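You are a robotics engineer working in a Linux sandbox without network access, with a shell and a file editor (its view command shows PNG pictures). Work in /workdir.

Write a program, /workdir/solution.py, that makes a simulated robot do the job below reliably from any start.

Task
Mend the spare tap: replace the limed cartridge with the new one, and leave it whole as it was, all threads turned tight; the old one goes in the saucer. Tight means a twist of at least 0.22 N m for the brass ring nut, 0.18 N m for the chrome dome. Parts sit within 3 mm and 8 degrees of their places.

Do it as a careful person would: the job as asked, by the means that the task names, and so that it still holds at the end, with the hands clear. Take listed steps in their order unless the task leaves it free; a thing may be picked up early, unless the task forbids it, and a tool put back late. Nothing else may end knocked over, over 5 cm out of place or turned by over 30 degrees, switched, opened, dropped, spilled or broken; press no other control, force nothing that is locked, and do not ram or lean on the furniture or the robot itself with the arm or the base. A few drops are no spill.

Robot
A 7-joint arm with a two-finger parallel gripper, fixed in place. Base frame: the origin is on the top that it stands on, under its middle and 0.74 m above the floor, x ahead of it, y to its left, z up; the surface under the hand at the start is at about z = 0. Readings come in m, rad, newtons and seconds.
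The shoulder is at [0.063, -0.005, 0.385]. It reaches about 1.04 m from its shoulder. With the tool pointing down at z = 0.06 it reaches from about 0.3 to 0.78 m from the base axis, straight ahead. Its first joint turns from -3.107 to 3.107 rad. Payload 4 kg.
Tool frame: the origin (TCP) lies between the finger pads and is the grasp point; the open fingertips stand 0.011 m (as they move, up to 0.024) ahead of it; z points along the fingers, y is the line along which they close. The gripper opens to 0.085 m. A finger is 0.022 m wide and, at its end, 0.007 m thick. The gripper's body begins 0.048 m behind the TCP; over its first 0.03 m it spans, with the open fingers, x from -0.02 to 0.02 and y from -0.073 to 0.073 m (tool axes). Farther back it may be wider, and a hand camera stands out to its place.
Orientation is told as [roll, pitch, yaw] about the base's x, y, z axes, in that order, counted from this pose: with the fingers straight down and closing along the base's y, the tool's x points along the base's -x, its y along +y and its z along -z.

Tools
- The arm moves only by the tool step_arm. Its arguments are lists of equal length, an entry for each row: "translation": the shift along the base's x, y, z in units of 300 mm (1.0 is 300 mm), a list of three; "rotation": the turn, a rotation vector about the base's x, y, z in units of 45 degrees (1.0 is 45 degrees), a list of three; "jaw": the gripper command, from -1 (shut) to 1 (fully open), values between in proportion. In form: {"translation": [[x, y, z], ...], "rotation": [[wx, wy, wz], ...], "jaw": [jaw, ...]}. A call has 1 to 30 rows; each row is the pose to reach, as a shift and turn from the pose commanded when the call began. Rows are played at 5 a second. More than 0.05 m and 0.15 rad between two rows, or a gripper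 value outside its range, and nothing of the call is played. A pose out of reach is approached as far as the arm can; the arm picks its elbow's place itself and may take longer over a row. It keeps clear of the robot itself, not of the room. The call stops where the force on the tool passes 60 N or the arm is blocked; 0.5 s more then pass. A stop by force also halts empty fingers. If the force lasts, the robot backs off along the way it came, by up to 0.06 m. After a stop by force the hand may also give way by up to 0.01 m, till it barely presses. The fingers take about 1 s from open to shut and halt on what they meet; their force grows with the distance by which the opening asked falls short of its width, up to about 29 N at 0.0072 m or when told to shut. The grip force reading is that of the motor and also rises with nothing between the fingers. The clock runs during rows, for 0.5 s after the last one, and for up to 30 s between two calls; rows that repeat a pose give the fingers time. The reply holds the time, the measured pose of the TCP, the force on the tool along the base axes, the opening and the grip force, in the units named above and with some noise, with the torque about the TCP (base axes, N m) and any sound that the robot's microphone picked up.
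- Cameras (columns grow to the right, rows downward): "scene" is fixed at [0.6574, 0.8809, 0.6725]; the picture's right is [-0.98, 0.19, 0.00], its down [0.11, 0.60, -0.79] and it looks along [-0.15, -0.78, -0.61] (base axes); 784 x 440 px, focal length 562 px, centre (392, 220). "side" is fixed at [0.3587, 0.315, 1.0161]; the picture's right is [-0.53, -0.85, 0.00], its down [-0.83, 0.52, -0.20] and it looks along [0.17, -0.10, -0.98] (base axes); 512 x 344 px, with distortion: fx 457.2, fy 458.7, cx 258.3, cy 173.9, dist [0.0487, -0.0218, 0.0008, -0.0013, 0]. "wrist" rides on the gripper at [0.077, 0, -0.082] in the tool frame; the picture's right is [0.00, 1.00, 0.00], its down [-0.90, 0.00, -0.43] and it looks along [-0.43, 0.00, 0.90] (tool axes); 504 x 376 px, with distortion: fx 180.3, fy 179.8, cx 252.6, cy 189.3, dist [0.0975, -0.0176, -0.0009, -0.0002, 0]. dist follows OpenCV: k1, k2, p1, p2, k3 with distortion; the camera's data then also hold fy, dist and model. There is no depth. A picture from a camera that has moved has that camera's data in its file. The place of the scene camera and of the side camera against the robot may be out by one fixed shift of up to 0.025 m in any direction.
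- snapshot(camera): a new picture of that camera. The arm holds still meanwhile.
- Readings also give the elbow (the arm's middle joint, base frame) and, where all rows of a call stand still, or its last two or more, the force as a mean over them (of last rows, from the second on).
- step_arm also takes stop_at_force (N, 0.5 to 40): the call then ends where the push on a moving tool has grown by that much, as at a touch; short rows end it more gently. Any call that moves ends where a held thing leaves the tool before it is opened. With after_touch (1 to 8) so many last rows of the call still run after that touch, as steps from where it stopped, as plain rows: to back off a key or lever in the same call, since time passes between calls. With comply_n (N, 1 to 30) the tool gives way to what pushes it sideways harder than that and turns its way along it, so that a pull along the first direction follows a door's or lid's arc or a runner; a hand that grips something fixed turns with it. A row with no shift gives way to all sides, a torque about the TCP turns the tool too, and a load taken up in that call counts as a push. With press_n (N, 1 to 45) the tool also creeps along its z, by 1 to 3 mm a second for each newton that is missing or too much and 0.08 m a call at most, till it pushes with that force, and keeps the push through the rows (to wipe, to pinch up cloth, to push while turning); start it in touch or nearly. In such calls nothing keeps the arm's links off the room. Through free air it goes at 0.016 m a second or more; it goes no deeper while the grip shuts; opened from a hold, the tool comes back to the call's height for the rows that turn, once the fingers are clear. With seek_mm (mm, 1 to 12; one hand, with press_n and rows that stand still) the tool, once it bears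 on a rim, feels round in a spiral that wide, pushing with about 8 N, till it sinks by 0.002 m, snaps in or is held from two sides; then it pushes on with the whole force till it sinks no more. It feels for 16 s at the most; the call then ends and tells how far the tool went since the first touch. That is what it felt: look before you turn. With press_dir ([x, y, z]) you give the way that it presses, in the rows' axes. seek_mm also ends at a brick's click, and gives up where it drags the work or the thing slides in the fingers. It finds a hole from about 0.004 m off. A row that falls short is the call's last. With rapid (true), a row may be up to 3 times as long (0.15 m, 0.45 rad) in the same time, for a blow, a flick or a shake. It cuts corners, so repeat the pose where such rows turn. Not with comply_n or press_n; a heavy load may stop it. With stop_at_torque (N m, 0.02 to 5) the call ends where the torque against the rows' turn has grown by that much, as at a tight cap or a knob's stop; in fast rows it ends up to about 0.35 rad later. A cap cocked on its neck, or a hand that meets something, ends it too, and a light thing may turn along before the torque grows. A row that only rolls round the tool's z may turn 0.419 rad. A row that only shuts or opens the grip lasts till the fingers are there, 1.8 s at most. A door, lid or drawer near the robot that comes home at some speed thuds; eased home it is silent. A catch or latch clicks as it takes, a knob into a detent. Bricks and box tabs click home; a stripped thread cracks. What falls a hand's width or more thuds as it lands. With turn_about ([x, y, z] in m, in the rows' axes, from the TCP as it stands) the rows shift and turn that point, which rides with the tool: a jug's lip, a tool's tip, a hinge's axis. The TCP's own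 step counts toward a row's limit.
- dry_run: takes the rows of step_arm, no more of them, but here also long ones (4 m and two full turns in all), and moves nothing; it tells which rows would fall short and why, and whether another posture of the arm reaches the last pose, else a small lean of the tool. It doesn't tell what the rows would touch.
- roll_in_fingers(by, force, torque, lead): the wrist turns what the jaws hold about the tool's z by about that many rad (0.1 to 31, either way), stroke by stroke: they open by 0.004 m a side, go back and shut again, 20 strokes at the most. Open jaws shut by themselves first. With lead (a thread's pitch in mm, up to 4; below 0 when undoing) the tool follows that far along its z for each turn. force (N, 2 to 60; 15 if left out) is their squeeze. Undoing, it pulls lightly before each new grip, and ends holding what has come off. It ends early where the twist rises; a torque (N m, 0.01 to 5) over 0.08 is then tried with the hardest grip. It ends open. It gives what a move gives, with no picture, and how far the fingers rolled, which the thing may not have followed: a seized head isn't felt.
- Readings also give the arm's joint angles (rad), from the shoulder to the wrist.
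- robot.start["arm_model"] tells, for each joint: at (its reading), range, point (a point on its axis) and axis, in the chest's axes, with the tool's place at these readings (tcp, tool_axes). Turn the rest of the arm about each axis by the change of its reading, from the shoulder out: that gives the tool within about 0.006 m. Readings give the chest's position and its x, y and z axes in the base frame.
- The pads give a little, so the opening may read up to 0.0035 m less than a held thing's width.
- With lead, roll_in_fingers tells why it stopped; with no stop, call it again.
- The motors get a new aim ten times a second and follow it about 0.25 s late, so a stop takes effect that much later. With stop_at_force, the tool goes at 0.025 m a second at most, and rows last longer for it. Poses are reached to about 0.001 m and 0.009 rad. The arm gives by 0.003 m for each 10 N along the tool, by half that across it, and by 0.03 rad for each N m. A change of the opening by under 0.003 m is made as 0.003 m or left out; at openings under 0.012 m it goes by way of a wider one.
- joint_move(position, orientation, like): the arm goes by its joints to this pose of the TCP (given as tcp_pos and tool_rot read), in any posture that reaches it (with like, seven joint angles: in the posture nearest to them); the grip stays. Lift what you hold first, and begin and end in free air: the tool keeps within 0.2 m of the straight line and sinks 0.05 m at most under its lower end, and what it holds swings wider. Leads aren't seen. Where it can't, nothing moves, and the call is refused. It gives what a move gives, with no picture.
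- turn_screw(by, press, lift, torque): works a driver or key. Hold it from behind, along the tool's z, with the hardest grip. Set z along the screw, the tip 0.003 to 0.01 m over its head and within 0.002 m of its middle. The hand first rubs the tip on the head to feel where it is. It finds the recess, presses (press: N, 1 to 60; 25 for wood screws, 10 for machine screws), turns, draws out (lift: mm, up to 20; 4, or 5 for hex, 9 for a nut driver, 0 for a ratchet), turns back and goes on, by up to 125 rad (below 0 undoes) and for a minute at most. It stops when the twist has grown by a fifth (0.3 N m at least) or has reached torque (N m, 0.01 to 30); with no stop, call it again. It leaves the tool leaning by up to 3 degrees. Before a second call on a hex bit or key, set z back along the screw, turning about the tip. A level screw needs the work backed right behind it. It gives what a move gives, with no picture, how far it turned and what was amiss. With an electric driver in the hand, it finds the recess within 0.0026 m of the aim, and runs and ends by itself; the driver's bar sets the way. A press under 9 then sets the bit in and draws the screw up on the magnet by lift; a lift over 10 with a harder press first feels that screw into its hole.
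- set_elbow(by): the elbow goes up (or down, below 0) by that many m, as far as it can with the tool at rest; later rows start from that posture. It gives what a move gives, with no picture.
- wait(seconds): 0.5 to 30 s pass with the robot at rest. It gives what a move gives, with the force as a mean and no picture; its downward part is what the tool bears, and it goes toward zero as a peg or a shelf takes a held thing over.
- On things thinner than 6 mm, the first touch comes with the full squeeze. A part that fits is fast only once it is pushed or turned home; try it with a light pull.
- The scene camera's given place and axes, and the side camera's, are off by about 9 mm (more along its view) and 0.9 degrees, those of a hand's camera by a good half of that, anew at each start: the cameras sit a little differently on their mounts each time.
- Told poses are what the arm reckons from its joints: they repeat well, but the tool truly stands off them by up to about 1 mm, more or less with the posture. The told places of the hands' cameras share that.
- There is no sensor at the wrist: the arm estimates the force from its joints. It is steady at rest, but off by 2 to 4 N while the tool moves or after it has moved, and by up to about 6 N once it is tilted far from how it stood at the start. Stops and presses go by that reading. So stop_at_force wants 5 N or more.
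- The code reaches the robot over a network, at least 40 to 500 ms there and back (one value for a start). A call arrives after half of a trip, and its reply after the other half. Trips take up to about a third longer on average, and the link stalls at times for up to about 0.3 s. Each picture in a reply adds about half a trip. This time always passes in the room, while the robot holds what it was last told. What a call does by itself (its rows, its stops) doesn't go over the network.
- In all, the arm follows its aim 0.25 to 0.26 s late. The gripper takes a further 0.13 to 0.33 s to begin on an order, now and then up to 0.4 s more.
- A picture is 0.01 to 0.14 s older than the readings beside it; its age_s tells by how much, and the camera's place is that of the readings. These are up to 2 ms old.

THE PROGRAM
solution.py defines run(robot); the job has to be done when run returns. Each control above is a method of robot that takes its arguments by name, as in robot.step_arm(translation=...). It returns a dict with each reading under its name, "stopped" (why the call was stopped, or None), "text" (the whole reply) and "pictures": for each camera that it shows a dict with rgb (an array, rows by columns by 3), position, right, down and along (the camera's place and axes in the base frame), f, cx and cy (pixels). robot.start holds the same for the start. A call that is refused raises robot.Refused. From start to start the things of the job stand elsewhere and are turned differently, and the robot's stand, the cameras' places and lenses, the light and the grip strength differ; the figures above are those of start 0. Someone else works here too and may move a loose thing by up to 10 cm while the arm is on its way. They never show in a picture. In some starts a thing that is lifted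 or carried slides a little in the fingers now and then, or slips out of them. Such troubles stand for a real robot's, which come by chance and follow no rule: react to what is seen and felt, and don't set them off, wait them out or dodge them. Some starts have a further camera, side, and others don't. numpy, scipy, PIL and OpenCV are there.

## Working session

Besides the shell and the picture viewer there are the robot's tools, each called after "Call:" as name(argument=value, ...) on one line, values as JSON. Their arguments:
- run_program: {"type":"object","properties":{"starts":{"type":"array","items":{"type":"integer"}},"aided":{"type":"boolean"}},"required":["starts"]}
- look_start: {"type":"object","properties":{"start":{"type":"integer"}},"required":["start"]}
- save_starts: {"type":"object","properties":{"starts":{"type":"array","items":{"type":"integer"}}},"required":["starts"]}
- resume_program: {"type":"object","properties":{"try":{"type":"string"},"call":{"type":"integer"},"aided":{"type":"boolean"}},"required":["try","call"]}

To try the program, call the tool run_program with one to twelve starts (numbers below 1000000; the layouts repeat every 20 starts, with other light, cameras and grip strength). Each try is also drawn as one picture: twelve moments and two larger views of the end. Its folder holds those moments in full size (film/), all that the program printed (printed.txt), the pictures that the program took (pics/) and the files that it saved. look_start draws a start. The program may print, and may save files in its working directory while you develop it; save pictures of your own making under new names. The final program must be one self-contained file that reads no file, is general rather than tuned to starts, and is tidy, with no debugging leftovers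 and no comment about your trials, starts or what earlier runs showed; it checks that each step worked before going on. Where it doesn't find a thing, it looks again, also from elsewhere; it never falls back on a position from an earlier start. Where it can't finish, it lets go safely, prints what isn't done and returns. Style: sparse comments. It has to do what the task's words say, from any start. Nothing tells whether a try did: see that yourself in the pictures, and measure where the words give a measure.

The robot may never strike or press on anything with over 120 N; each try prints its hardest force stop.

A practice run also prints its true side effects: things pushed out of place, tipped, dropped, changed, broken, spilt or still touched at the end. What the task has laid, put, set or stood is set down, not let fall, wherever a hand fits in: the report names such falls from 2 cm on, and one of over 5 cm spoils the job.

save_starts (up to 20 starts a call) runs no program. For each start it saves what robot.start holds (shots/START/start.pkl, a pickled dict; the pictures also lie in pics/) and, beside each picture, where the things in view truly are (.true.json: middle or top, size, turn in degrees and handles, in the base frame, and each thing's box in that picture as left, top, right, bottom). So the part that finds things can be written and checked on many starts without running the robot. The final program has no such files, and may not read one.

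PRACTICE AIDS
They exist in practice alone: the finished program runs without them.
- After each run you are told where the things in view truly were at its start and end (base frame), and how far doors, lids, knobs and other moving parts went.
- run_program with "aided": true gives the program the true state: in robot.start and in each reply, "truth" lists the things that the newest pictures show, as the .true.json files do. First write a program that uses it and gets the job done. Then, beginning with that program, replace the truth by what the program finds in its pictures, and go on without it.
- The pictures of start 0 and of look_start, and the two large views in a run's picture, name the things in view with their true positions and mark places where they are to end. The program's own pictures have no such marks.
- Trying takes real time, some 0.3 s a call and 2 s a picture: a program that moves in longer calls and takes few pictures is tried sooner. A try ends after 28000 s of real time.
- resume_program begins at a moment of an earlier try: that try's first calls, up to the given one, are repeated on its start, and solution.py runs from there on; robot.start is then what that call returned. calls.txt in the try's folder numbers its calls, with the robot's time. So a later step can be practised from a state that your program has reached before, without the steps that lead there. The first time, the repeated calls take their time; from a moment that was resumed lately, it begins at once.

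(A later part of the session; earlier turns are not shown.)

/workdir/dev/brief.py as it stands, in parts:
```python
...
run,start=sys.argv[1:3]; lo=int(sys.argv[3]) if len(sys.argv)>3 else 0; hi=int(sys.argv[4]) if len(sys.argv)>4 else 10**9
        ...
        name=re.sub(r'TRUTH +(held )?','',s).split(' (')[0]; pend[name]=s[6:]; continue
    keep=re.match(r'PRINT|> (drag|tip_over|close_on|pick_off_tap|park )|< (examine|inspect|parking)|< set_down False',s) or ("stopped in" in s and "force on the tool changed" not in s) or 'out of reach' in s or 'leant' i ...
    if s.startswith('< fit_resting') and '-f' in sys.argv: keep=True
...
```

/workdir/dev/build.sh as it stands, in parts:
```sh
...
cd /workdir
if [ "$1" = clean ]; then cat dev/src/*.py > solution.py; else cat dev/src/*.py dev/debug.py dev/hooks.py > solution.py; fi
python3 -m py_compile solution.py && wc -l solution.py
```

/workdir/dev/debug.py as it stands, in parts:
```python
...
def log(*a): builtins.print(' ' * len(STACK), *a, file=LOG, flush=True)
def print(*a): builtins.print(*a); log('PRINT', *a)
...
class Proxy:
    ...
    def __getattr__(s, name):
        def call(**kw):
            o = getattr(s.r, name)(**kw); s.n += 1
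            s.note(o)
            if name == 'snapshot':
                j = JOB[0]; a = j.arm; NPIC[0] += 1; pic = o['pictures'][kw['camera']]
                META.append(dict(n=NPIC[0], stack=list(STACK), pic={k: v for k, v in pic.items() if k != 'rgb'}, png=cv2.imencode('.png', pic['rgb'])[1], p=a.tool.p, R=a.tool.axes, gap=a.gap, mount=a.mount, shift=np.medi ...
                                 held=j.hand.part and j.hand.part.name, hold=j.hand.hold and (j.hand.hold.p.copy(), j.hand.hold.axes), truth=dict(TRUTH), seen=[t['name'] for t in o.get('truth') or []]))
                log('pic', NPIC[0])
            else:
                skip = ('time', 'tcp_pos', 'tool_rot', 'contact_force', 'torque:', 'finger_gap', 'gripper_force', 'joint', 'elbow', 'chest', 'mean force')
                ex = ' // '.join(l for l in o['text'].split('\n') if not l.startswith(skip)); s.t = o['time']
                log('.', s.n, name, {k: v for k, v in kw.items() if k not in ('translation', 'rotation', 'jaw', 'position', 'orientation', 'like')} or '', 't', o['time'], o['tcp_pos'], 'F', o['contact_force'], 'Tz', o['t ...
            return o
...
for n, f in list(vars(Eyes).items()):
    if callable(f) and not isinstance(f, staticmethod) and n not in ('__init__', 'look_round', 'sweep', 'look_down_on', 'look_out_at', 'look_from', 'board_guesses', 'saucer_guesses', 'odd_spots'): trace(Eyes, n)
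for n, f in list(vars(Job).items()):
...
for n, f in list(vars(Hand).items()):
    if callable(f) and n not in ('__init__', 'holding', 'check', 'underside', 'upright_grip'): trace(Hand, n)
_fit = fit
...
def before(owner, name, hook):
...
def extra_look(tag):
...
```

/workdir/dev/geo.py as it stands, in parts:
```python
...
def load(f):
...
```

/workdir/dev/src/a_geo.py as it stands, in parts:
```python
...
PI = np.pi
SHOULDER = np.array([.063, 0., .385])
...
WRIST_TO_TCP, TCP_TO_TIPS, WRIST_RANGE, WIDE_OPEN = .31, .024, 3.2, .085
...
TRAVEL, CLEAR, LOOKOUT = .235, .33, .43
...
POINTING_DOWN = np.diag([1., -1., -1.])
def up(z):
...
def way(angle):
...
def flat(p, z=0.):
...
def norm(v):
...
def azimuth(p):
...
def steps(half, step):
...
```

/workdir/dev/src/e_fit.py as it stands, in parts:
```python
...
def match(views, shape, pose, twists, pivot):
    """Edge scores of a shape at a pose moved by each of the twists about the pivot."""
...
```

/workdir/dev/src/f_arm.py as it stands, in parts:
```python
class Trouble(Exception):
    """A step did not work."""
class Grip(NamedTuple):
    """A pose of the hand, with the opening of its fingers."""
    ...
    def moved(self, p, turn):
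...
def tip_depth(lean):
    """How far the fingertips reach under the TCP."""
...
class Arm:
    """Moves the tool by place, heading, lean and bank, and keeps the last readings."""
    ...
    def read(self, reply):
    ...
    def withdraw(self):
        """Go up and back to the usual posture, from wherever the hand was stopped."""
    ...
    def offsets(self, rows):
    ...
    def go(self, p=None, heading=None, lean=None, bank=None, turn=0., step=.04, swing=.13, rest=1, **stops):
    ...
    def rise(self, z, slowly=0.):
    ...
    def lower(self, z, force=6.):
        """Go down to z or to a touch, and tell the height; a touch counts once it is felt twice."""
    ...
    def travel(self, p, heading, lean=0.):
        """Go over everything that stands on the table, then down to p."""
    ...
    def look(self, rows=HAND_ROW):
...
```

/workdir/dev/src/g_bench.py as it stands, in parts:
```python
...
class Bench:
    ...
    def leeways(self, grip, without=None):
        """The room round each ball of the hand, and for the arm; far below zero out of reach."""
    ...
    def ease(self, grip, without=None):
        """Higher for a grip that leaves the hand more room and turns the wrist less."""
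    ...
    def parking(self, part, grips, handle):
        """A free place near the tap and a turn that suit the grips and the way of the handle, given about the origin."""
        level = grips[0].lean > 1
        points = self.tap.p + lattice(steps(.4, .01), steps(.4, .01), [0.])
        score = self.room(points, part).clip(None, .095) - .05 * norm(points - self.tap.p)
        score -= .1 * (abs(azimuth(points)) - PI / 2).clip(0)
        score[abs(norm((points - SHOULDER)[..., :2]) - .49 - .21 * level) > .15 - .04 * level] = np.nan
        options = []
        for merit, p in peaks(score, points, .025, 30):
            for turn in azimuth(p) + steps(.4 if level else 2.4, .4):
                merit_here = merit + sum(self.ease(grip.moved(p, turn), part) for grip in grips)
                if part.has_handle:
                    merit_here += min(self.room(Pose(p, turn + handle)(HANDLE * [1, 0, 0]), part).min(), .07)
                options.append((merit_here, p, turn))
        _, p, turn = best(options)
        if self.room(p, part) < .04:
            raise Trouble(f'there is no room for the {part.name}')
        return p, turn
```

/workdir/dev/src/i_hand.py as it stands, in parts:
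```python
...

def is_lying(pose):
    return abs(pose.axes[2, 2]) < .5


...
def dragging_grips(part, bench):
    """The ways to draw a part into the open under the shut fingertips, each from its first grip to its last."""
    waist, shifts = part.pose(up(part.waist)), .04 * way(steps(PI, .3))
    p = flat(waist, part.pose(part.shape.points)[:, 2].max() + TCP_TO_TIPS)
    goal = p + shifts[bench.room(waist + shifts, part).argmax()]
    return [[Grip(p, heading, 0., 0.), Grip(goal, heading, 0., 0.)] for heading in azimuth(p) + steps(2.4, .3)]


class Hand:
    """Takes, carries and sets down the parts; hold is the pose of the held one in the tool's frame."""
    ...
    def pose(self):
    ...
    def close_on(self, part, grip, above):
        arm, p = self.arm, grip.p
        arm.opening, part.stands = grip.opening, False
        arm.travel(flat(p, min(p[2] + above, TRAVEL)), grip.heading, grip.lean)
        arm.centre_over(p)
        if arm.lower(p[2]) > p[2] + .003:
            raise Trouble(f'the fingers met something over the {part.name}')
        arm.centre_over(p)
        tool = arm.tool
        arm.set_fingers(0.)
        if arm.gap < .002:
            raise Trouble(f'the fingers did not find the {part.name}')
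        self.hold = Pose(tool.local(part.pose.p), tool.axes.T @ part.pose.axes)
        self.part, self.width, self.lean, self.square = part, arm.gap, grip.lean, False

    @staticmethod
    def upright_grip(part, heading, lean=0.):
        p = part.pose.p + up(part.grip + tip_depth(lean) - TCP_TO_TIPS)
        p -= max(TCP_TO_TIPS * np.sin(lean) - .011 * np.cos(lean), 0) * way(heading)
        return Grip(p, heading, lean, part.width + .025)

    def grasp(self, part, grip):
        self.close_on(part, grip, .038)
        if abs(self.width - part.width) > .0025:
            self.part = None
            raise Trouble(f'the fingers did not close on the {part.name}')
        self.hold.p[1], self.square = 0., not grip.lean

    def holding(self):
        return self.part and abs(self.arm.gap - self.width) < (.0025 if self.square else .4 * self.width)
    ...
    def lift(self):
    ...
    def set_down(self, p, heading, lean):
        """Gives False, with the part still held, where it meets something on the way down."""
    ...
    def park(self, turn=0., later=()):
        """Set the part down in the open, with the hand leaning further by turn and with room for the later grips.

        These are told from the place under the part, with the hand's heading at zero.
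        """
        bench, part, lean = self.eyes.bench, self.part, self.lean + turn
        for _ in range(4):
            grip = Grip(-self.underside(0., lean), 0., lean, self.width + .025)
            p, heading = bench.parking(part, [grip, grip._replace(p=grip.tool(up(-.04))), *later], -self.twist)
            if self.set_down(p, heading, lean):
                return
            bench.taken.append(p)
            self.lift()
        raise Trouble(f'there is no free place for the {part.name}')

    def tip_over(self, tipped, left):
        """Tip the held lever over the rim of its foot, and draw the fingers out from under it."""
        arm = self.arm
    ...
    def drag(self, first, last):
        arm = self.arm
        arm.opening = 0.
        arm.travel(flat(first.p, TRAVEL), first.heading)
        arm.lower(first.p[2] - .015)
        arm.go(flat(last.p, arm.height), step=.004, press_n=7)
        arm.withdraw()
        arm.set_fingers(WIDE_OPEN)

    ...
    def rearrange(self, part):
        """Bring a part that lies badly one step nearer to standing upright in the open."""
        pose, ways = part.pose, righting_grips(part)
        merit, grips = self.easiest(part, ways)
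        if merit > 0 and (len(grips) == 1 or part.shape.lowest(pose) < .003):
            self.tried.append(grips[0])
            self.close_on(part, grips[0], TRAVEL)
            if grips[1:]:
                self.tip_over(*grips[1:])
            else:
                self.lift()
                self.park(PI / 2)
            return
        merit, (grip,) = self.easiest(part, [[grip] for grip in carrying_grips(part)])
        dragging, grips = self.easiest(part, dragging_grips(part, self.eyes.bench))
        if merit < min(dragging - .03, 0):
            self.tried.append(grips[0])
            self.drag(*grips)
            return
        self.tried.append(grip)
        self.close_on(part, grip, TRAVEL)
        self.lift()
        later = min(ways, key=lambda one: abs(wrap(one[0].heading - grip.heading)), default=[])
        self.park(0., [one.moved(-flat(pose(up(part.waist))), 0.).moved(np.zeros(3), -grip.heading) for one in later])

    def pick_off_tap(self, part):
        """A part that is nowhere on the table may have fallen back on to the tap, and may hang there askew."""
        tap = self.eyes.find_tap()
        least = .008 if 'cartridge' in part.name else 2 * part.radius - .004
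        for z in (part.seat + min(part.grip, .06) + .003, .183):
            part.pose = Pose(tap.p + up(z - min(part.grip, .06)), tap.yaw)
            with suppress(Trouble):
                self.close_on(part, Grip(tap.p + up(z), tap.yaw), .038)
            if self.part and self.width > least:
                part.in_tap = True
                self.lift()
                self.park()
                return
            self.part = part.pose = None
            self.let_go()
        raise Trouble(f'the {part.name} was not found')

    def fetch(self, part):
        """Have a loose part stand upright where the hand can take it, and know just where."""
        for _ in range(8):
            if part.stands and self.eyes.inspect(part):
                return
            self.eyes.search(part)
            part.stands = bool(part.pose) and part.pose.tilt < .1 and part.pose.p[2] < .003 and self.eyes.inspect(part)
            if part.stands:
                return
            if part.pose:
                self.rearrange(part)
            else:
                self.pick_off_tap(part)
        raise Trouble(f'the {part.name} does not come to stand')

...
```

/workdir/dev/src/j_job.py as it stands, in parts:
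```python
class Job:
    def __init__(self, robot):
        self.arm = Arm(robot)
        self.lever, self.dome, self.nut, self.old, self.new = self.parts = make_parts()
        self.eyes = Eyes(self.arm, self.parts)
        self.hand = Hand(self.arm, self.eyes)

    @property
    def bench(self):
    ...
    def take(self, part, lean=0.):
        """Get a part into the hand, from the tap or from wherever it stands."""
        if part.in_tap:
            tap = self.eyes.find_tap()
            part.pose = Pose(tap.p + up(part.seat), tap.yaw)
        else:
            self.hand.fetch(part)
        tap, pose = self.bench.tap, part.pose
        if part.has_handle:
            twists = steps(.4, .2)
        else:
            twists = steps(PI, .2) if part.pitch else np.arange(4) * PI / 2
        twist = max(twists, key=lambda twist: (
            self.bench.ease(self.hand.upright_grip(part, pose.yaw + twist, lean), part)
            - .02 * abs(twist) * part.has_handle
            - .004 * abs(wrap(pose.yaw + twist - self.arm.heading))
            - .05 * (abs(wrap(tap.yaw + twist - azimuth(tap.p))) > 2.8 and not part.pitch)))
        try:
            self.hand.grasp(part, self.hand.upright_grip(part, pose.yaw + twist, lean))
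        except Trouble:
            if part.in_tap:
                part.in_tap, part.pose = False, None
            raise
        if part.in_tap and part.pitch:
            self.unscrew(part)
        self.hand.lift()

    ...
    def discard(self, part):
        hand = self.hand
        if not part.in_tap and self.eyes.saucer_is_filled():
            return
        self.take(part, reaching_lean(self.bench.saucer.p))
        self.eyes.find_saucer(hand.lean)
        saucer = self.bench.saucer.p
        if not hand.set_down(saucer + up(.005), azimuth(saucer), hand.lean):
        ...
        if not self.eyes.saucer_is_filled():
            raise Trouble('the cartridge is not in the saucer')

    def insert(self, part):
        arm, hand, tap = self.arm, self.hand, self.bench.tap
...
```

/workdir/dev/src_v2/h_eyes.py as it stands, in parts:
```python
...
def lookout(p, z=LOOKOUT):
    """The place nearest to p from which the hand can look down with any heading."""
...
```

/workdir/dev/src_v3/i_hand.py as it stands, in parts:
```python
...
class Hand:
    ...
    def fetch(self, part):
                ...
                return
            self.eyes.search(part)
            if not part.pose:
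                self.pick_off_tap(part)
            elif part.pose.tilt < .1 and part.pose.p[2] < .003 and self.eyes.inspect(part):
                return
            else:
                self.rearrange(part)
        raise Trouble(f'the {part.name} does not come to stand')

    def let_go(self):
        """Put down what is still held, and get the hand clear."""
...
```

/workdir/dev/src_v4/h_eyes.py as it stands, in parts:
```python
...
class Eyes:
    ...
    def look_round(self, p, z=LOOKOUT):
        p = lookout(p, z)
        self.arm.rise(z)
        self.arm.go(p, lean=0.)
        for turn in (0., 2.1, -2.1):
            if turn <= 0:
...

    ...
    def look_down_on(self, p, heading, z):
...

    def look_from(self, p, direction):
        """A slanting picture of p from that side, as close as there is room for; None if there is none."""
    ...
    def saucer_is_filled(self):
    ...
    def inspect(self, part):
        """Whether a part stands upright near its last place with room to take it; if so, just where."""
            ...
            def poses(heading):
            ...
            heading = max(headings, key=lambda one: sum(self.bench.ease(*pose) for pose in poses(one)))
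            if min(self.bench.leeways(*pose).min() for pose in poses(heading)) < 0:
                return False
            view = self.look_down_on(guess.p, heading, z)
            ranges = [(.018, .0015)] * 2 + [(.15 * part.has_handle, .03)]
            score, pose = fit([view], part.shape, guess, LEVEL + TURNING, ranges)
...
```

```bash
cd /workdir; for d in runs/02[4-7]_start{1,21,41,5,25,45}; do [ -d $d ] && { echo $d; grep -E "> (grasp|close_on) \( new" $d/log.txt | head -2 | cut -c1-120; grep -c "out of reach" $d/log.txt; }; done; python3 dev/brief.py 031 61 0 90 | grep -v " T " | cut -c1-200;  python3 dev/brief.py 031 65 0 90 | grep -v " T " | cut -c1-200; python3 - <<'EOF'
import pickle
s=pickle.load(open('shots/1/start.pkl','rb'))
for j in s['arm_model']['joints'] if isinstance(s['arm_model'],dict) and 'joints' in s['arm_model'] else [s['arm_model']]: print(j)
EOF
```

```text
runs/025_start21
   > grasp ( new cartridge -0.1905 0.0000)
0
runs/027_start21
    > close_on ( new cartridge [ 0.2149 -0.1951  0.0284] 0.0000 -0.4500 0.0570)
   > grasp ( new cartridge -0.0917 0.0000)
0
runs/026_start41
  > grasp ( new cartridge 1.4137 0.0000)
2
runs/025_start25
   > grasp ( new cartridge 1.9072 0.0000)
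0
runs/026_start45
0
runs/027_start45
    > close_on ( new cartridge [0.1304 0.2556 0.0284] 1.5000 -0.4500 0.0570)
20
46 < inspect False
57 < examine new cartridge
57 < inspect False
57 > close_on ( new cartridge G(0.2144 -0.1951 0.0284 h0.11 l-0.45 o0.055 b0.00) 0.2350)
68 > park ( 0.0000 ())
68 < parking ([0.5073 0.0454 0. ] 0.1018)
46 < inspect False
61 < examine new cartridge
61 < inspect False
61 > close_on ( new cartridge G(0.1306 0.2558 0.0284 h1.40 l-0.45 o0.055 b0.00) 0.2350)
74 > park ( 0.0000 ())
74 < parking ([0.2915 0.5745 0. ] 2.7922)
{'at': [-0.17296, 0.48415, 0.51191, 1.40028, -0.23771, 1.31807, -2.44678], 'range': [[-3.05433, 3.05433], [-2.19911, 2.19911], [-3.05433, 3.05433], [0.03491, 2.53073], [-3.05433, 3.05433], [-2.04204, 2.04204], [-3.05433, 3.05433]], 'point': [[0.06, 0.0, -0.1283], [0.0591, -0.0053, 0.0], [0.1545, -0.0284, 0.1862], [0.2546, -0.0403, 0.371], [0.4133, -0.1645, 0.3175], [0.4922, -0.2301, 0.291], [0.4924, -0.23, 0.1235]], 'axis': [[0.0, 0.0, 1.0], [0.1721, 0.9851, 0.0], [-0.4586, 0.0801, -0.885], [0.5772, 0.7841, -0.2281], [-0.7437, 0.6201, 0.2498], [0.6403, 0.7681, 0.0], [-0.0003, 0.0003, 1.0]], 'slides': [False, False, False, False, False, False, False], 'tcp': [0.4924, -0.23, -0.0185], 'tool_axes': [[-1.0, 0.0001, -0.0003], [0.0001, 1.0, -0.0003], [0.0003, -0.0003, -1.0]]}
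```

```bash
cd /workdir; python3 - <<'EOF'
def sub(f, a, b):
    p='dev/src/'+f if not f.startswith('dev/') else f; s=open(p).read(); assert s.count(a)==1,(f,a,s.count(a)); open(p,'w').write(s.replace(a,b))
sub('h_eyes.py', '''        self.arm.rise(z)
        self.arm.go(p, lean=0.)
        for turn''', '''        self.arm.rise(TRAVEL)
        self.arm.go(lookout(self.arm.aim.p, z), lean=0.)
        self.arm.go(p, azimuth(p))
        for turn''')
sub('h_eyes.py', '''    def look_from(self, p, direction):''', '''    def try_look(self, grip):
        with suppress(Trouble):
            self.arm.travel(grip.p, grip.heading)
            return self.arm.look()
        self.arm.withdraw()
        return None

    def look_from(self, p, direction):''')
sub('h_eyes.py', '''                with suppress(Trouble):
                    self.arm.travel(grip.p, heading)
                    return self.arm.look()
                self.arm.withdraw()
                break
        return None
''', '''                return self.try_look(grip)
        return None
''')
sub('h_eyes.py', '''            if min(self.bench.leeways(*pose).min() for pose in poses(heading)) < 0:
                return False
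            view = self.look_down_on(guess.p, heading, z)
''', '''            view = min(self.bench.leeways(*pose).min() for pose in poses(heading)) > 0 and self.try_look(poses(heading)[1][0])
            if not view:
                return False
''')
sub('i_hand.py', '''def is_lying(pose):''', '''def tips_at(p, heading, lean, opening):
    """The grip with the lowest edge of the fingertips at p."""
    ahead = max(TCP_TO_TIPS * np.sin(lean) - .011 * np.cos(lean), 0)
    return Grip(p + up(tip_depth(lean)) - ahead * way(heading), heading, lean, opening)


def upright_grip(part, heading, lean=0.):
    return tips_at(part.pose.p + up(part.grip - TCP_TO_TIPS), heading, lean, part.width + .025)


def is_lying(pose):''')
sub('i_hand.py', '''    @staticmethod
    def upright_grip(part, heading, lean=0.):
        p = part.pose.p + up(part.grip + tip_depth(lean) - TCP_TO_TIPS)
        p -= max(TCP_TO_TIPS * np.sin(lean) - .011 * np.cos(lean), 0) * way(heading)
        return Grip(p, heading, lean, part.width + .025)

''', '')
sub('j_job.py', "self.bench.ease(self.hand.upright_grip(", "self.bench.ease(upright_grip(")
sub('j_job.py', "self.hand.grasp(part, self.hand.upright_grip(", "self.hand.grasp(part, upright_grip(")
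sub('i_hand.py', '''    waist, shifts = part.pose(up(part.waist)), .04 * way(steps(PI, .3))
    p = flat(waist, part.pose(part.shape.points)[:, 2].max() + TCP_TO_TIPS)
    goal = p + shifts[bench.room(waist + shifts, part).argmax()]
    return [[Grip(p, heading, 0., 0.), Grip(goal, heading, 0., 0.)] for heading in azimuth(p) + steps(2.4, .3)]
''', '''    waist, shifts = part.pose(up(part.waist)), .06 * way(steps(PI, .3))
    room = np.minimum(bench.room(waist + shifts, part), 2 * bench.room(waist + shifts / 2, part)).clip(None, .07)
    by = shifts[np.argmax(room - (abs(norm(flat(waist - SHOULDER)[:2] + shifts[:, :2]) - .5) - .15).clip(0))]
    top = flat(waist, part.pose(part.shape.points)[:, 2].max())
    grips = [tips_at(top, azimuth(top) + turn, lean, 0.) for turn in steps(2.4, .3) for lean in (0., .55, .8, 1.)]
    return [[grip, grip.moved(by, 0.)] for grip in grips]
''')
sub('i_hand.py', '''        arm.travel(flat(first.p, TRAVEL), first.heading)
        arm.lower(first.p[2] - .015)
        arm.go(flat(last.p, arm.height), step=.004, press_n=7)
''', '''        arm.travel(flat(first.p, TRAVEL), first.heading, first.lean)
        arm.lower(first.p[2] - .015)
        arm.go(flat(last.p, arm.height), step=.004, press_n=7, press_dir=[0, 0, -1])
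''')
sub('i_hand.py', '''        arm.opening, part.stands = grip.opening, False
''', '''        arm.opening, part.stands = grip.opening, False
        self.tried.append(grip)
''')
sub('i_hand.py', '''        self.hold.p[1], self.square = 0., not grip.lean
''', '''        self.hold.p[1], self.square = 0., not grip.lean
        self.tried.pop()
''')
sub('i_hand.py', '''            self.tried.append(grips[0])
            self.close_on(part, grips[0], TRAVEL)
''', '''            self.close_on(part, grips[0], TRAVEL)
''')
sub('i_hand.py', '''            self.tried.append(grips[0])
            self.drag(*grips)
            return
        self.tried.append(grip)
''', '''            self.drag(*grips)
            return
''')
sub('i_hand.py', '''        arm.opening = 0.
        arm.travel(''', '''        arm.opening = 0.
        self.tried.append(first)
        arm.travel(''')
sub('i_hand.py', '''            if self.set_down(p, heading, lean):
                return
            bench.taken.append(p)
            self.lift()
''', '''            bench.taken.append(p)
            if self.set_down(p, heading, lean):
                bench.taken.pop()
                return
            self.lift()
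''')
sub('i_hand.py', '''            part.stands = bool(part.pose) and part.pose.tilt < .1 and part.pose.p[2] < .003 and self.eyes.inspect(part)
            if part.stands:
                return
            if part.pose:
                self.rearrange(part)
            else:
                self.pick_off_tap(part)
''', '''            if not part.pose:
                self.pick_off_tap(part)
                continue
            awkward = sum(norm(flat(grip.p - part.pose.p)) < .015 for grip in self.tried[-3:]) > 1
            part.stands = not awkward and part.pose.tilt < .1 and part.pose.p[2] < .003 and self.eyes.inspect(part)
            if part.stands:
                return
            self.rearrange(part)
''')
sub('i_hand.py', "        for _ in range(8):\n            if part.stands", "        for _ in range(10):\n            if part.stands")
sub('j_job.py', '''        self.hand = Hand(self.arm, self.eyes)
''', '''        self.hand = Hand(self.arm, self.eyes)
        self.laid_in_saucer = False
''')
sub('j_job.py', '''        if not part.in_tap and self.eyes.saucer_is_filled():
            return
''', '''        if self.laid_in_saucer and self.eyes.saucer_is_filled():
            return
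        self.laid_in_saucer = False
''')
sub('j_job.py', '''            raise Trouble('the cartridge is not in the saucer')
''', '''            raise Trouble('the cartridge is not in the saucer')
        self.laid_in_saucer = True
''')
sub('j_job.py', '''        for _ in range(8):
            try:''', '''        for _ in range(15):
            try:''')
sub('dev/debug.py', '''            o = getattr(s.r, name)(**kw); s.n += 1
''', '''            try: o = getattr(s.r, name)(**kw); s.n += 1
            except s.Refused as e: log('REFUSED', name, str(e)[:200]); raise
''')
sub('dev/debug.py', "'underside', 'upright_grip'", "'underside', 'easiest'")
sub('dev/debug.py', "'look_from',", "'look_from', 'try_look',")
sub('dev/brief.py', "keep=re.match(r'PRINT|", "keep=re.match(r'PRINT|REFUSED|")
EOF
dev/build.sh; grep -n "taken" dev/src/*.py
```

```text
1614 solution.py
dev/src/g_bench.py:19:        self.middle, self.taken = tap.p, []
dev/src/g_bench.py:45:        return self.tap_posts() + self.part_posts(without) + saucer + [(p, .04, .07) for p in self.taken]
dev/src/i_hand.py:182:            bench.taken.append(p)
dev/src/i_hand.py:184:                bench.taken.pop()
dev/src/j_job.py:129:            raise Trouble(f'the {part.name} has not taken the thread')
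```

```bash
cd /workdir; python3 - <<'EOF'
def sub(f, a, b):
    p='dev/src/'+f if not f.startswith('dev/') else f; s=open(p).read(); assert s.count(a)==1,(f,a,s.count(a)); open(p,'w').write(s.replace(a,b))
sub('g_bench.py', " + saucer + [(p, .04, .07) for p in self.taken]", " + saucer")
sub('g_bench.py', "self.middle, self.taken = tap.p, []", "self.middle, self.shunned = tap.p, []")
sub('g_bench.py', "        score -= .1 * (abs(azimuth(points)) - PI / 2).clip(0)\n", "        score -= .1 * (abs(azimuth(points)) - PI / 2).clip(0) + .03 * sum(norm(points - p) < .06 for p in self.shunned)\n")
sub('i_hand.py', "bench.taken.append", "bench.shunned.append")
sub('i_hand.py', "bench.taken.pop", "bench.shunned.pop")
EOF
cat > dev/hooks_storm.py <<'EOF'
before(Hand, 'let_go', extra_look('recover'))
# --- emulated slips all through the job
SLIP = dict(left=None, rng=None, n=0, P=.3, most=6)
def arm_slip(hand):
    if SLIP['rng'] is None: SLIP['rng'] = np.random.default_rng(int(hand.arm.robot.start['pictures']['wrist']['rgb'].sum()) + SEED)
    r = SLIP['rng']
    high = hand.arm.height > .1
    SLIP['left'] = r.uniform(.0 if high else .1, .45 if high else .65) if r.random() < SLIP['P'] and SLIP['n'] < SLIP['most'] else None
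before(Hand, 'lift', arm_slip)
_play = Arm.play
def play(self, rows, **stops):
    hand = JOB[0].hand
    if SLIP['left'] is not None and hand.part and not hand.part.in_tap and not stops and self.opening == 0:
        cum = np.cumsum(norm(np.diff([self.aim.p] + [r.p for r in rows], axis=0)))
        k = int(np.searchsorted(cum, SLIP['left']))
        if k < len(rows) and k < 27:
            SLIP['left'] = None; SLIP['n'] += 1
            rows = (list(rows) + [rows[-1]] * 3)[:k + 3]
            shifts, turns = self.offsets(rows)
            self.read(self.robot.step_arm(translation=(shifts / .3).tolist(), rotation=(turns / (PI / 4)).tolist(), jaw=[-1.] * k + [float(2 * (hand.width + .016) / .085 - 1)] * 3))
            _play(self, [self.aim] * 4)
            _, self.bank, pitch = Rotation.from_matrix(self.aim.axes @ POINTING_DOWN).as_euler('ZXY'); self.lean = -pitch
            raise Trouble('SLIP ' + hand.part.name)
        SLIP['left'] -= cum[-1]
    return _play(self, rows, **stops)
Arm.play = play
SEED = 0
_print = print
def print(*a):
    if 'SLIP' in str(a) or 'left the tool' in str(a): log('PRINT', *a)
    else: _print(*[str(x)[:90] for x in a])
EOF
cp dev/hooks_storm.py dev/hooks.py; dev/build.sh
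```

```text
1644 solution.py
```

Call:
run_program(starts=[72,78,77,64,61,65,79,63,70,74,76,67], aided=true)

```text
start 72: the program ran to its end; ended at 2232 s after 857 calls; force stops 0; side effects: tp nut was dropped, not set down; tp new was dropped, not set down; picture: runs/033_start72/film.png
truly, at the start (base frame, m): spare tap body middle [0.622, 0.269, 0.067], turned 158.0 degrees; new cartridge middle [0.455, 0.068, 0.033], turned -134.0 degrees; chrome dome middle [0.579, 0.287, 0.137], turned 158.0 degrees; chrome lever middle [0.612, 0.273, 0.173], turned 158.0 degrees; scrap top [0.776, 0.401, 0.005], turned -140.0 degrees; spare tap leaflet middle [0.752, -0.035, 0.133], turned -133.0 degrees
truly, at the end (base frame, m): spare tap body middle [0.622, 0.269, 0.067], turned 158.0 degrees; new cartridge middle [0.578, 0.288, 0.139], turned 158.0 degrees; chrome dome middle [0.579, 0.287, 0.137], turned 180.0 degrees; chrome lever middle [0.612, 0.273, 0.173], turned 158.0 degrees; limed cartridge middle [0.773, 0.403, 0.038], turned 119.0 degrees; scrap top [0.776, 0.401, 0.005], turned -140.0 degrees; saucer middle [0.776, 0.401, 0.011], turned -140.0 degrees; spare tap leaflet middle [0.752, -0.035, 0.133], turned -133.0 degrees
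fit the nut: the fingers met something over the nut
fit the nut: the move was stopped (out of reach)
Done.
t 2232.0 calls 857 pics 116

start 78: the program ran to its end; ended at 1838 s after 680 calls; force stops 0; side effects: none; picture: runs/033_start78/film.png
truly, at the start (base frame, m): spare tap body middle [0.479, 0.161, 0.067], turned -143.0 degrees; new cartridge middle [0.376, -0.02, 0.033], turned -127.0 degrees; chrome dome middle [0.441, 0.134, 0.137], turned -143.0 degrees; chrome lever middle [0.471, 0.155, 0.173], turned -143.0 degrees; scrap top [0.722, 0.337, 0.005], turned -161.0 degrees
truly, at the end (base frame, m): spare tap body middle [0.479, 0.161, 0.067], turned -143.0 degrees; new cartridge middle [0.44, 0.133, 0.139], turned -143.0 degrees; chrome dome middle [0.441, 0.134, 0.137], turned -100.0 degrees; chrome lever middle [0.471, 0.155, 0.173], turned -145.0 degrees; limed cartridge middle [0.721, 0.336, 0.038], turned -153.0 degrees; scrap top [0.722, 0.337, 0.005], turned -161.0 degrees; saucer middle [0.722, 0.337, 0.011], turned -161.0 degrees
Done.
t 1837.7 calls 680 pics 91

start 77: the program ran to its end; ended at 4469 s after 1328 calls; force stops 0; side effects: tp nut on the floor; picture: runs/033_start77/film.png
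truly, at the start (base frame, m): spare tap body middle [0.494, 0.314, 0.067], turned -113.0 degrees; new cartridge middle [0.376, 0.177, 0.033], turned -142.0 degrees; chrome dome middle [0.476, 0.271, 0.137], turned -113.0 degrees; chrome lever middle [0.49, 0.305, 0.173], turned -113.0 degrees; scrap top [0.686, 0.472, 0.005], turned -131.0 degrees; spare tap leaflet middle [0.687, 0.093, 0.133], turned -136.0 degrees
truly, at the end (base frame, m): spare tap body middle [0.494, 0.314, 0.067], turned -113.0 degrees; new cartridge middle [0.333, 0.577, 0.017], turned 117.0 degrees; chrome dome middle [0.393, 0.51, 0.019], turned -68.0 degrees; chrome lever middle [0.349, 0.36, 0.016], turned -128.0 degrees; limed cartridge middle [0.685, 0.472, 0.038], turned -143.0 degrees; scrap top [0.686, 0.472, 0.005], turned -131.0 degrees; spare tap leaflet middle [0.702, 0.078, 0.133], turned -131.0 degrees
fit the nut: the fingers did not find the nut
fit the nut: the move was stopped (out of reach)
fit the nut: the fingers met something over the nut
fit the nut: the fingers did not find the nut
fit the nut: the fingers did not find the nut
fit the nut: the fingers did not find the nut
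fit the nut: the fingers met something over the nut
fit the nut: the fingers met something over the nut
fit the nut: the fingers met something over the nut
fit the nut: the fingers met something over the nut
fit the nut: the nut was not found
fit the nut: the fingers met something over the nut
fit the nut: the fingers met something over the nut
Not done: fit the nut; fit the dome; fit the lever; see that the old cartridge is still in the sauce
t 4469.1 calls 1328 pics 256

start 64: the program ran to its end; ended at 923 s after 390 calls; force stops 0; side effects: none; picture: runs/033_start64/film.png
truly, at the start (base frame, m): spare tap body middle [0.526, 0.313, 0.067], turned -101.0 degrees; new cartridge middle [0.356, 0.178, 0.033], turned -155.0 degrees; chrome dome middle [0.517, 0.267, 0.137], turned -101.0 degrees; chrome lever middle [0.524, 0.303, 0.173], turned -101.0 degrees; scrap top [0.719, 0.452, 0.005], turned -137.0 degrees; spare tap leaflet middle [0.635, 0.051, 0.133], turned -132.0 degrees
truly, at the end (base frame, m): spare tap body middle [0.526, 0.313, 0.067], turned -101.0 degrees; new cartridge middle [0.517, 0.266, 0.139], turned -100.0 degrees; chrome dome middle [0.517, 0.267, 0.137], turned -75.0 degrees; chrome lever middle [0.524, 0.303, 0.173], turned -100.0 degrees; limed cartridge middle [0.721, 0.451, 0.038], turned -55.0 degrees; scrap top [0.719, 0.452, 0.005], turned -137.0 degrees; saucer middle [0.719, 0.452, 0.011], turned -137.0 degrees; spare tap leaflet middle [0.635, 0.051, 0.133], turned -132.0 degrees
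Done.
t 922.7 calls 390 pics 51

start 61: the program ran to its end; ended at 1021 s after 453 calls; force stops 0; side effects: none; picture: runs/033_start61/film.png
truly, at the start (base frame, m): spare tap body middle [0.468, -0.118, 0.067], turned 149.0 degrees; new cartridge middle [0.21, -0.195, 0.033], turned 170.0 degrees; chrome dome middle [0.428, -0.094, 0.137], turned 149.0 degrees; chrome lever middle [0.459, -0.113, 0.173], turned 149.0 degrees; scrap top [0.738, -0.199, 0.005], turned 170.0 degrees
truly, at the end (base frame, m): spare tap body middle [0.467, -0.118, 0.067], turned 149.0 degrees; chrome dome middle [0.427, -0.094, 0.137], turned 48.0 degrees; chrome lever middle [0.458, -0.112, 0.173], turned 149.0 degrees; limed cartridge middle [0.736, -0.201, 0.038], turned 164.0 degrees; scrap top [0.738, -0.199, 0.005], turned 170.0 degrees; saucer middle [0.738, -0.199, 0.011], turned 170.0 degrees
Done.
t 1021.0 calls 453 pics 57

start 65: the program ran to its end; ended at 3046 s after 1067 calls; force stops 0; side effects: none; picture: runs/033_start65/film.png
truly, at the start (base frame, m): spare tap body middle [0.05, 0.497, 0.067], turned -113.0 degrees; new cartridge middle [0.131, 0.251, 0.033], turned -73.0 degrees; chrome dome middle [0.032, 0.454, 0.137], turned -113.0 degrees; chrome lever middle [0.046, 0.488, 0.173], turned -113.0 degrees; scrap top [0.139, 0.793, 0.005], turned -55.0 degrees; spare tap leaflet middle [0.334, 0.27, 0.133], turned -93.0 degrees
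truly, at the end (base frame, m): spare tap body middle [0.05, 0.497, 0.067], turned -113.0 degrees; new cartridge middle [0.031, 0.454, 0.139], turned -114.0 degrees; chrome dome middle [0.032, 0.454, 0.137], turned -105.0 degrees; chrome lever middle [0.046, 0.488, 0.173], turned -113.0 degrees; limed cartridge middle [0.138, 0.79, 0.038], turned -96.0 degrees; scrap top [0.139, 0.793, 0.005], turned -55.0 degrees; saucer middle [0.139, 0.793, 0.011], turned -55.0 degrees
fit the nut: the fingers did not find the nut
fit the nut: the move was stopped (out of reach)
fit the nut: the move was stopped (out of reach)
fit the nut: the move was stopped (out of reach)
fit the nut: the move was stopped (out of reach)
fit the nut: the move was stopped (out of reach)
fit the nut: the move was stopped (out of reach)
Done.
t 3045.7 calls 1032 pics 159

start 79: the program ran to its end; ended at 7388 s after 2085 calls; force stops 0; side effects: none; picture: runs/033_start79/film.png
truly, at the start (base frame, m): spare tap body middle [0.388, 0.257, 0.067], turned 21.0 degrees; new cartridge middle [0.645, 0.297, 0.033], turned 7.0 degrees; chrome dome middle [0.431, 0.274, 0.137], turned 21.0 degrees; chrome lever middle [0.397, 0.261, 0.173], turned 21.0 degrees; scrap top [0.105, 0.341, 0.005], turned 27.0 degrees; saucer middle [0.105, 0.341, 0.011], turned 27.0 degrees; spare tap leaflet middle [0.47, 0.53, 0.133], turned 0.0 degrees
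truly, at the end (base frame, m): spare tap body middle [0.388, 0.257, 0.067], turned 21.0 degrees; new cartridge middle [0.433, 0.275, 0.139], turned 21.0 degrees; brass ring nut middle [0.431, 0.274, 0.133], turned -38.0 degrees; chrome dome middle [0.948, 0.266, 0.027], turned -122.0 degrees; chrome lever middle [0.525, 0.143, 0.016], turned -145.0 degrees; limed cartridge middle [0.104, 0.342, 0.038], turned 83.0 degrees; scrap top [0.105, 0.341, 0.005], turned 27.0 degrees; spare tap leaflet middle [0.465, 0.571, 0.133], turned 9.0 degrees
fit the dome: the dome was not found
fit the dome: the fingers met something over the dome
fit the dome: the fingers met something over the dome
fit the dome: the fingers met something over the dome
fit the dome: the dome was not found
fit the dome: the dome was not found
fit the dome: the dome was not found
fit the dome: the dome was not found
fit the dome: the dome was not found
fit the dome: the dome was not found
fit the dome: the dome was not found
Not done: fit the dome; fit the lever; see that the old cartridge is still in the saucer
t 7388.0 calls 2085 pics 451

start 63: the program ran to its end; ended at 3056 s after 1071 calls; force stops 0; side effects: tp lever was dropped, not set down; picture: runs/033_start63/film.png
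truly, at the start (base frame, m): spare tap body middle [0.554, 0.108, 0.067], turned -104.0 degrees; new cartridge middle [0.358, -0.034, 0.033], turned -140.0 degrees; chrome dome middle [0.543, 0.063, 0.137], turned -104.0 degrees; chrome lever middle [0.551, 0.098, 0.173], turned -104.0 degrees; scrap top [0.737, 0.27, 0.005], turned -133.0 degrees; spare tap leaflet middle [0.561, -0.225, 0.133], turned -136.0 degrees
truly, at the end (base frame, m): spare tap body middle [0.554, 0.108, 0.067], turned -104.0 degrees; new cartridge middle [0.543, 0.061, 0.139], turned -104.0 degrees; chrome dome middle [0.542, 0.062, 0.137], turned -7.0 degrees; chrome lever middle [0.551, 0.098, 0.173], turned -104.0 degrees; limed cartridge middle [0.733, 0.265, 0.038], turned -69.0 degrees; scrap top [0.733, 0.266, 0.005], turned -127.0 degrees; saucer middle [0.733, 0.266, 0.011], turned -127.0 degrees
Done.
t 3056.0 calls 1071 pics 150

start 70: the program ran to its end; ended at 2048 s after 790 calls; force stops 0; side effects: tp worn was dropped, not set down; picture: runs/033_start70/film.png
truly, at the start (base frame, m): spare tap body middle [0.588, 0.194, 0.067], turned -139.0 degrees; new cartridge middle [0.432, 0.098, 0.033], turned -145.0 degrees; chrome dome middle [0.553, 0.164, 0.137], turned -139.0 degrees; chrome lever middle [0.58, 0.187, 0.173], turned -139.0 degrees; scrap top [0.815, 0.447, 0.005], turned -146.0 degrees; spare tap leaflet middle [0.724, -0.001, 0.133], turned -139.0 degrees
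truly, at the end (base frame, m): spare tap body middle [0.588, 0.194, 0.067], turned -139.0 degrees; new cartridge middle [0.552, 0.162, 0.139], turned -139.0 degrees; chrome dome middle [0.552, 0.163, 0.137], turned -41.0 degrees; chrome lever middle [0.58, 0.187, 0.173], turned -140.0 degrees; limed cartridge middle [0.814, 0.446, 0.038], turned 31.0 degrees; scrap top [0.815, 0.447, 0.005], turned -146.0 degrees; saucer middle [0.815, 0.447, 0.011], turned -146.0 degrees; spare tap leaflet middle [0.724, -0.001, 0.133], turned -139.0 degrees
Done.
t 2047.5 calls 790 pics 110

start 74: the program ran to its end; ended at 913 s after 405 calls; force stops 0; side effects: none; picture: runs/033_start74/film.png
truly, at the start (base frame, m): spare tap body middle [0.566, 0.317, 0.067], turned -151.0 degrees; new cartridge middle [0.406, 0.143, 0.033], turned -154.0 degrees; chrome dome middle [0.525, 0.294, 0.137], turned -151.0 degrees; chrome lever middle [0.557, 0.311, 0.173], turned -151.0 degrees; scrap top [0.737, 0.523, 0.005], turned -160.0 degrees; spare tap leaflet middle [0.658, 0.031, 0.133], turned -141.0 degrees
truly, at the end (base frame, m): spare tap body middle [0.566, 0.316, 0.067], turned -151.0 degrees; new cartridge middle [0.524, 0.293, 0.139], turned -150.0 degrees; chrome dome middle [0.525, 0.294, 0.137], turned -86.0 degrees; chrome lever middle [0.557, 0.311, 0.173], turned -151.0 degrees; limed cartridge middle [0.736, 0.522, 0.038], turned -142.0 degrees; scrap top [0.737, 0.523, 0.005], turned -160.0 degrees; saucer middle [0.737, 0.523, 0.011], turned -160.0 degrees
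Done.
t 913.2 calls 405 pics 55

start 76: the program ran to its end; ended at 4477 s after 1397 calls; force stops 1, the hardest at 60 N; side effects: tp worn was dropped, not set down; tp nut was dropped, not set down; tp lever was dropped, not set down; picture: runs/033_start76/film.png
truly, at the start (base frame, m): spare tap body middle [0.552, 0.129, 0.067], turned -91.0 degrees; new cartridge middle [0.409, -0.007, 0.033], turned -119.0 degrees; chrome dome middle [0.552, 0.082, 0.137], turned -91.0 degrees; chrome lever middle [0.552, 0.119, 0.173], turned -91.0 degrees; scrap top [0.743, 0.342, 0.005], turned -134.0 degrees
truly, at the end (base frame, m): spare tap body middle [0.562, 0.132, 0.067], turned -81.0 degrees; new cartridge middle [0.57, 0.084, 0.139], turned -82.0 degrees; chrome dome middle [0.57, 0.085, 0.137], turned 57.0 degrees; chrome lever middle [0.564, 0.121, 0.173], turned -81.0 degrees; limed cartridge middle [0.748, 0.343, 0.038], turned -64.0 degrees; scrap top [0.745, 0.343, 0.005], turned -135.0 degrees; saucer middle [0.745, 0.343, 0.011], turned -135.0 degrees
put the old cartridge in the saucer: the fingers met something over the old cartridge
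put the old cartridge in the saucer: the old cartridge was not found
fit the nut: the move was stopped (passed its limit)
Done.
t 4476.9 calls 1397 pics 225

start 67: the program ran to its end; ended at 1164 s after 472 calls; force stops 0; side effects: tp worn was dropped, not set down; picture: runs/033_start67/film.png
truly, at the start (base frame, m): spare tap body middle [0.494, 0.279, 0.067], turned -122.0 degrees; new cartridge middle [0.389, 0.064, 0.033], turned -137.0 degrees; chrome dome middle [0.47, 0.239, 0.137], turned -122.0 degrees; chrome lever middle [0.489, 0.27, 0.173], turned -122.0 degrees; scrap top [0.774, 0.367, 0.005], turned -159.0 degrees
truly, at the end (base frame, m): spare tap body middle [0.494, 0.278, 0.067], turned -121.0 degrees; new cartridge middle [0.469, 0.238, 0.139], turned -122.0 degrees; chrome dome middle [0.47, 0.238, 0.137], turned -90.0 degrees; chrome lever middle [0.489, 0.27, 0.173], turned -121.0 degrees; limed cartridge middle [0.774, 0.368, 0.038], turned -153.0 degrees; scrap top [0.774, 0.367, 0.005], turned -159.0 degrees; saucer middle [0.774, 0.367, 0.011], turned -159.0 degrees; spare tap leaflet middle [0.569, -0.067, 0.133], turned -129.0 degrees
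Done.
t 1164.1 calls 472 pics 62
```

```bash
cd /workdir; python3 dev/brief.py 033 77 270 760 | cut -c1-190 | grep -v -E "parking|inspect True" | head -110
```

```text
      T held new cartridge ([0.475, 0.27, 0.139], -112.0, 0)
288 > close_on ( nut G(0.2744 0.4378 0.0235 h1.11 l0.00 o0.073 b0.00) 0.0380)
      T held brass ring nut ([0.469, 0.276, 0.157], -139.0, 46)
297 PRINT fit the nut: SLIP nut
334 < examine dome
346 < examine nut
346 > drag ( G(0.3995 0.2414 0.0705 h1.22 l0.00 o0.000 b0.00) G(0.3453 0.2670 0.0705 h1.22 l0.00 o0.000 b0.00))
367 < examine nut
367 > close_on ( nut G(0.3630 0.2021 0.0759 h6.03 l-0.45 o0.068 b0.00) 0.2350)
376 PRINT fit the nut: the fingers did not find the nut
415 < examine dome
437 < examine dome
444 < examine old cartridge
458 < examine nut
458 > drag ( G(0.3932 0.2478 0.0711 h-0.88 l0.80 o0.000 b0.00) G(0.3389 0.2734 0.0711 h-0.88 l0.80 o0.000 b0.00))
465 . 465 step_arm t 1239.2 [0.3929, 0.2479, 0.2488]gap 0.0 q7 0.052 el -0.01 OOR: row 7 (row 7: joint 4 at its end (1 is at the shoulder); short by 0.014 m and 0.122 rad)
465 PRINT fit the nut: the move was stopped (out of reach)
514 < examine dome
526 < examine nut
526 > close_on ( nut G(0.3993 0.2408 0.0260 h3.01 l0.00 o0.068 b0.00) 0.2350)
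531 PRINT fit the nut: the fingers met something over the nut
550 < examine nut
550 > close_on ( nut G(0.3511 0.2264 0.0735 h1.40 l0.00 o0.068 b0.00) 0.2350)
555 PRINT fit the nut: the fingers did not find the nut
595 < examine dome
606 < examine nut
606 > close_on ( nut G(0.3360 0.1487 0.0284 h0.09 l-0.45 o0.040 b0.00) 0.2350)
615 PRINT fit the nut: the fingers did not find the nut
673 < examine old cartridge
686 < examine nut
686 > drag ( G(0.4001 0.2452 0.0705 h3.03 l0.00 o0.000 b0.00) G(0.3407 0.2536 0.0705 h3.03 l0.00 o0.000 b0.00))
707 < examine nut
707 > close_on ( nut G(0.3611 0.2072 0.0757 h4.46 l0.30 o0.040 b0.00) 0.2350)
718 PRINT fit the nut: the fingers did not find the nut
```

```bash
cd /workdir; grep -n "TRUTH.*ring nut" runs/033_start77/log.txt | tail -3; awk '/\. 295 /,/\. 299 /' runs/033_start77/log.txt | cut -c1-200 | head -20;  python3 dev/brief.py 033 77 330 460 -f | grep -E "fit_resting|examine" | cut -c1-100 | head -50; grep -n "TRUTH.*leaflet" runs/033_start77/log.txt; python3 dev/brief.py 033 77 760 1400 | grep -E "pick_off|new cart|leaflet" | cut -c1-150 | head -20
```

```text
1467:        TRUTH held brass ring nut ([0.127, -0.081, 0.024], 47.0, 90)
1469:        TRUTH held brass ring nut ([-0.899, -1.111, -0.716], -136.0, 90)
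1612:      TRUTH  brass ring nut ([-1.75, -1.929, -0.716], -130.0, 90)
    . 295 step_arm  t 529.7 [0.2745, 0.4376, 0.2347] F [0.5, -0.6, -2.1] Tz 0.06 gap 0.0479 q7 -0.141 el -0.04 
  > insert ( nut)
   > bring ( [0.4744 0.2697 0.124 ] 0.6000 0.0000 0.0400)
    TRUTH held brass ring nut ([0.469, 0.276, 0.157], -139.0, 46)
    . 296 step_arm  t 531.9 [0.4745, 0.2695, 0.2344] F [-0.4, -1.1, -0.4] Tz 0.03 gap 0.0643 q7 -0.028 el -0.02 
    . 297 step_arm  t 534.5 [0.4742, 0.2699, 0.2345] F [-0.4, -1.1, -0.4] Tz 0.03 gap 0.0 q7 -0.03 el -0.02 
 PRINT fit the nut: SLIP nut
  pic 39
 > let_go ()
  . 299 step_arm  t 536.4 [0.4742, 0.2699, 0.2345] F [-0.4, -1.0, -0.4] Tz 0.03 gap 0.016 q7 -0.03 el -0.02 
334 < fit_resting (0.4209 P(0.4078 0.2386 0.0244 y70.5 t176))
334 < fit_resting (0.4398 P(0.3494 0.2093 0.0475 y-78.4 t0))
334 < fit_resting (0.5551 P(0.3377 0.1983 0.0265 y-83.0 t90))
334 < fit_resting (0.4243 P(0.3248 0.2461 0.0740 y-37.5 t90))
334 < fit_resting (0.4734 P(0.3988 0.2232 0.0233 y67.8 t90))
334 < fit_resting (0.5396 P(0.3281 0.2115 0.0708 y-23.4 t90))
334 < fit_resting (0.3216 P(0.3870 0.2461 0.0170 y-49.9 t90))
334 < fit_resting (0.4802 P(0.3739 0.1462 0.0645 y111.4 t90))
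334 < examine dome
346 < fit_resting (0.5187 P(0.4064 0.3273 0.0205 y-116.7 t90))
346 < fit_resting (0.4331 P(0.3679 0.2438 0.0680 y-105.0 t90))
346 < fit_resting (0.5243 P(0.3907 0.2505 0.0265 y-7.3 t90))
346 < fit_resting (0.4413 P(0.3627 0.2982 0.0740 y-28.8 t90))
346 < fit_resting (0.6635 P(0.4094 0.2400 0.0232 y171.9 t90))
346 < fit_resting (0.4353 P(0.3734 0.2818 0.0707 y-19.0 t90))
346 < fit_resting (0.3895 P(0.3740 0.2361 0.0170 y68.1 t90))
346 < fit_resting (0.3290 P(0.4187 0.2633 0.0645 y154.7 t90))
346 < examine nut
367 < fit_resting (0.5308 P(0.4004 0.2002 0.0205 y-83.2 t90))
367 < fit_resting (0.4795 P(0.3519 0.2063 0.0680 y75.0 t90))
367 < fit_resting (0.4181 P(0.4261 0.2352 0.0265 y153.9 t90))
367 < fit_resting (0.4929 P(0.4190 0.2082 0.0740 y-179.6 t90))
367 < fit_resting (0.4912 P(0.4075 0.2349 0.0232 y178.8 t90))
367 < fit_resting (0.6884 P(0.3702 0.2002 0.0708 y165.5 t90))
367 < fit_resting (0.3254 P(0.3995 0.2564 0.0170 y-112.2 t90))
367 < fit_resting (0.3362 P(0.3697 0.2614 0.0645 y-103.1 t90))
367 < examine nut
394 < fit_resting (0.4209 P(0.3930 0.2442 0.0205 y-15.2 t90))
394 < fit_resting (0.4901 P(0.3141 0.1834 0.0265 y-82.6 t90))
394 < fit_resting (0.4693 P(0.4066 0.2385 0.0232 y-112.7 t90))
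394 < fit_resting (0.2775 P(0.4300 0.2274 0.0170 y156.6 t90))
415 < fit_resting (0.4765 P(0.4026 0.4989 0.0205 y-154.7 t90))
415 < fit_resting (1.4738 P(0.3933 0.5081 0.0000 y1.2 t0))
415 < fit_resting (0.5973 P(0.3984 0.5066 0.0232 y142.6 t90))
415 < fit_resting (0.4860 P(0.4069 0.4881 0.0170 y123.2 t90))
415 < examine dome
426 < fit_resting (0.4060 P(0.3680 0.2166 0.0000 y62.9 t0))
426 < fit_resting (0.4212 P(0.4162 0.2530 0.0265 y-111.6 t90))
426 < fit_resting (0.4038 P(0.4336 0.2066 0.0232 y-110.0 t90))
426 < fit_resting (0.2962 P(0.4134 0.2516 0.0170 y-111.7 t90))
437 < fit_resting (0.4072 P(0.3781 0.5119 0.0205 y-127.0 t90))
437 < fit_resting (1.5275 P(0.3931 0.5081 0.0000 y3.6 t0))
437 < fit_resting (0.5437 P(0.3955 0.5049 0.0000 y5.9 t0))
437 < fit_resting (0.4765 P(0.4057 0.5285 0.0170 y-126.2 t90))
437 < examine dome
444 < fit_resting (0.4068 P(0.6885 0.4708 0.0244 y32.5 t176))
444 < fit_resting (0.4194 P(0.7151 0.4871 0.0255 y-139.5 t90))
444 < fit_resting (0.5144 P(0.6829 0.4957 0.0265 y-89.0 t90))
444 < fit_resting (0.5106 P(0.6802 0.4955 0.0315 y-84.4 t90))
444 < fit_resting (0.5911 P(0.6865 0.4785 0.0232 y-90.6 t90))
6: TRUTH  spare tap leaflet ([0.687, 0.093, 0.133], -136.0, 0)
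1628:      TRUTH  spare tap leaflet ([0.689, 0.09, 0.133], -135.0, 0)
1630:      TRUTH  spare tap leaflet ([0.692, 0.087, 0.133], -134.0, 0)
1632:      TRUTH  spare tap leaflet ([0.694, 0.085, 0.133], -133.0, 0)
1634:      TRUTH  spare tap leaflet ([0.699, 0.081, 0.133], -132.0, 0)
2143:      TRUTH  spare tap leaflet ([0.702, 0.078, 0.133], -131.0, 0)
792 > pick_off_tap ( nut)
      T  new cartridge ([0.481, 0.266, 0.207], -118.0, 6)
      T  new cartridge ([0.331, 0.325, 0.058], -134.0, 0)
      T  new cartridge ([0.33, 0.324, 0.207], -135.0, 1)
      T  new cartridge ([0.447, 0.047, 0.018], -29.0, 90)
      T  spare tap leaflet ([0.699, 0.081, 0.133], -132.0, 0)
      T  new cartridge ([0.446, 0.048, 0.224], -22.0, 90)
      T  new cartridge ([0.426, 0.509, 0.051], 165.0, 90)
      T  new cartridge ([0.426, 0.508, 0.223], 165.0, 90)
      T  new cartridge ([0.359, 0.518, 0.053], -142.0, 90)
      T  new cartridge ([0.359, 0.517, 0.223], -141.0, 92)
      T  new cartridge ([0.297, 0.534, 0.017], -112.0, 91)
      T  new cartridge ([0.297, 0.531, 0.216], -86.0, 113)
      T  new cartridge ([0.244, 0.424, 0.017], -125.0, 90)
      T  new cartridge ([0.247, 0.419, 0.223], -120.0, 90)
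      T  new cartridge ([0.553, 0.571, 0.016], 33.0, 90)
      T  new cartridge ([0.559, 0.569, 0.016], 12.0, 109)
      T  new cartridge ([0.562, 0.57, 0.017], 19.0, 90)
      T  new cartridge ([0.567, 0.567, 0.224], -1.0, 104)
      T  new cartridge ([0.333, 0.577, 0.017], 117.0, 90)
```

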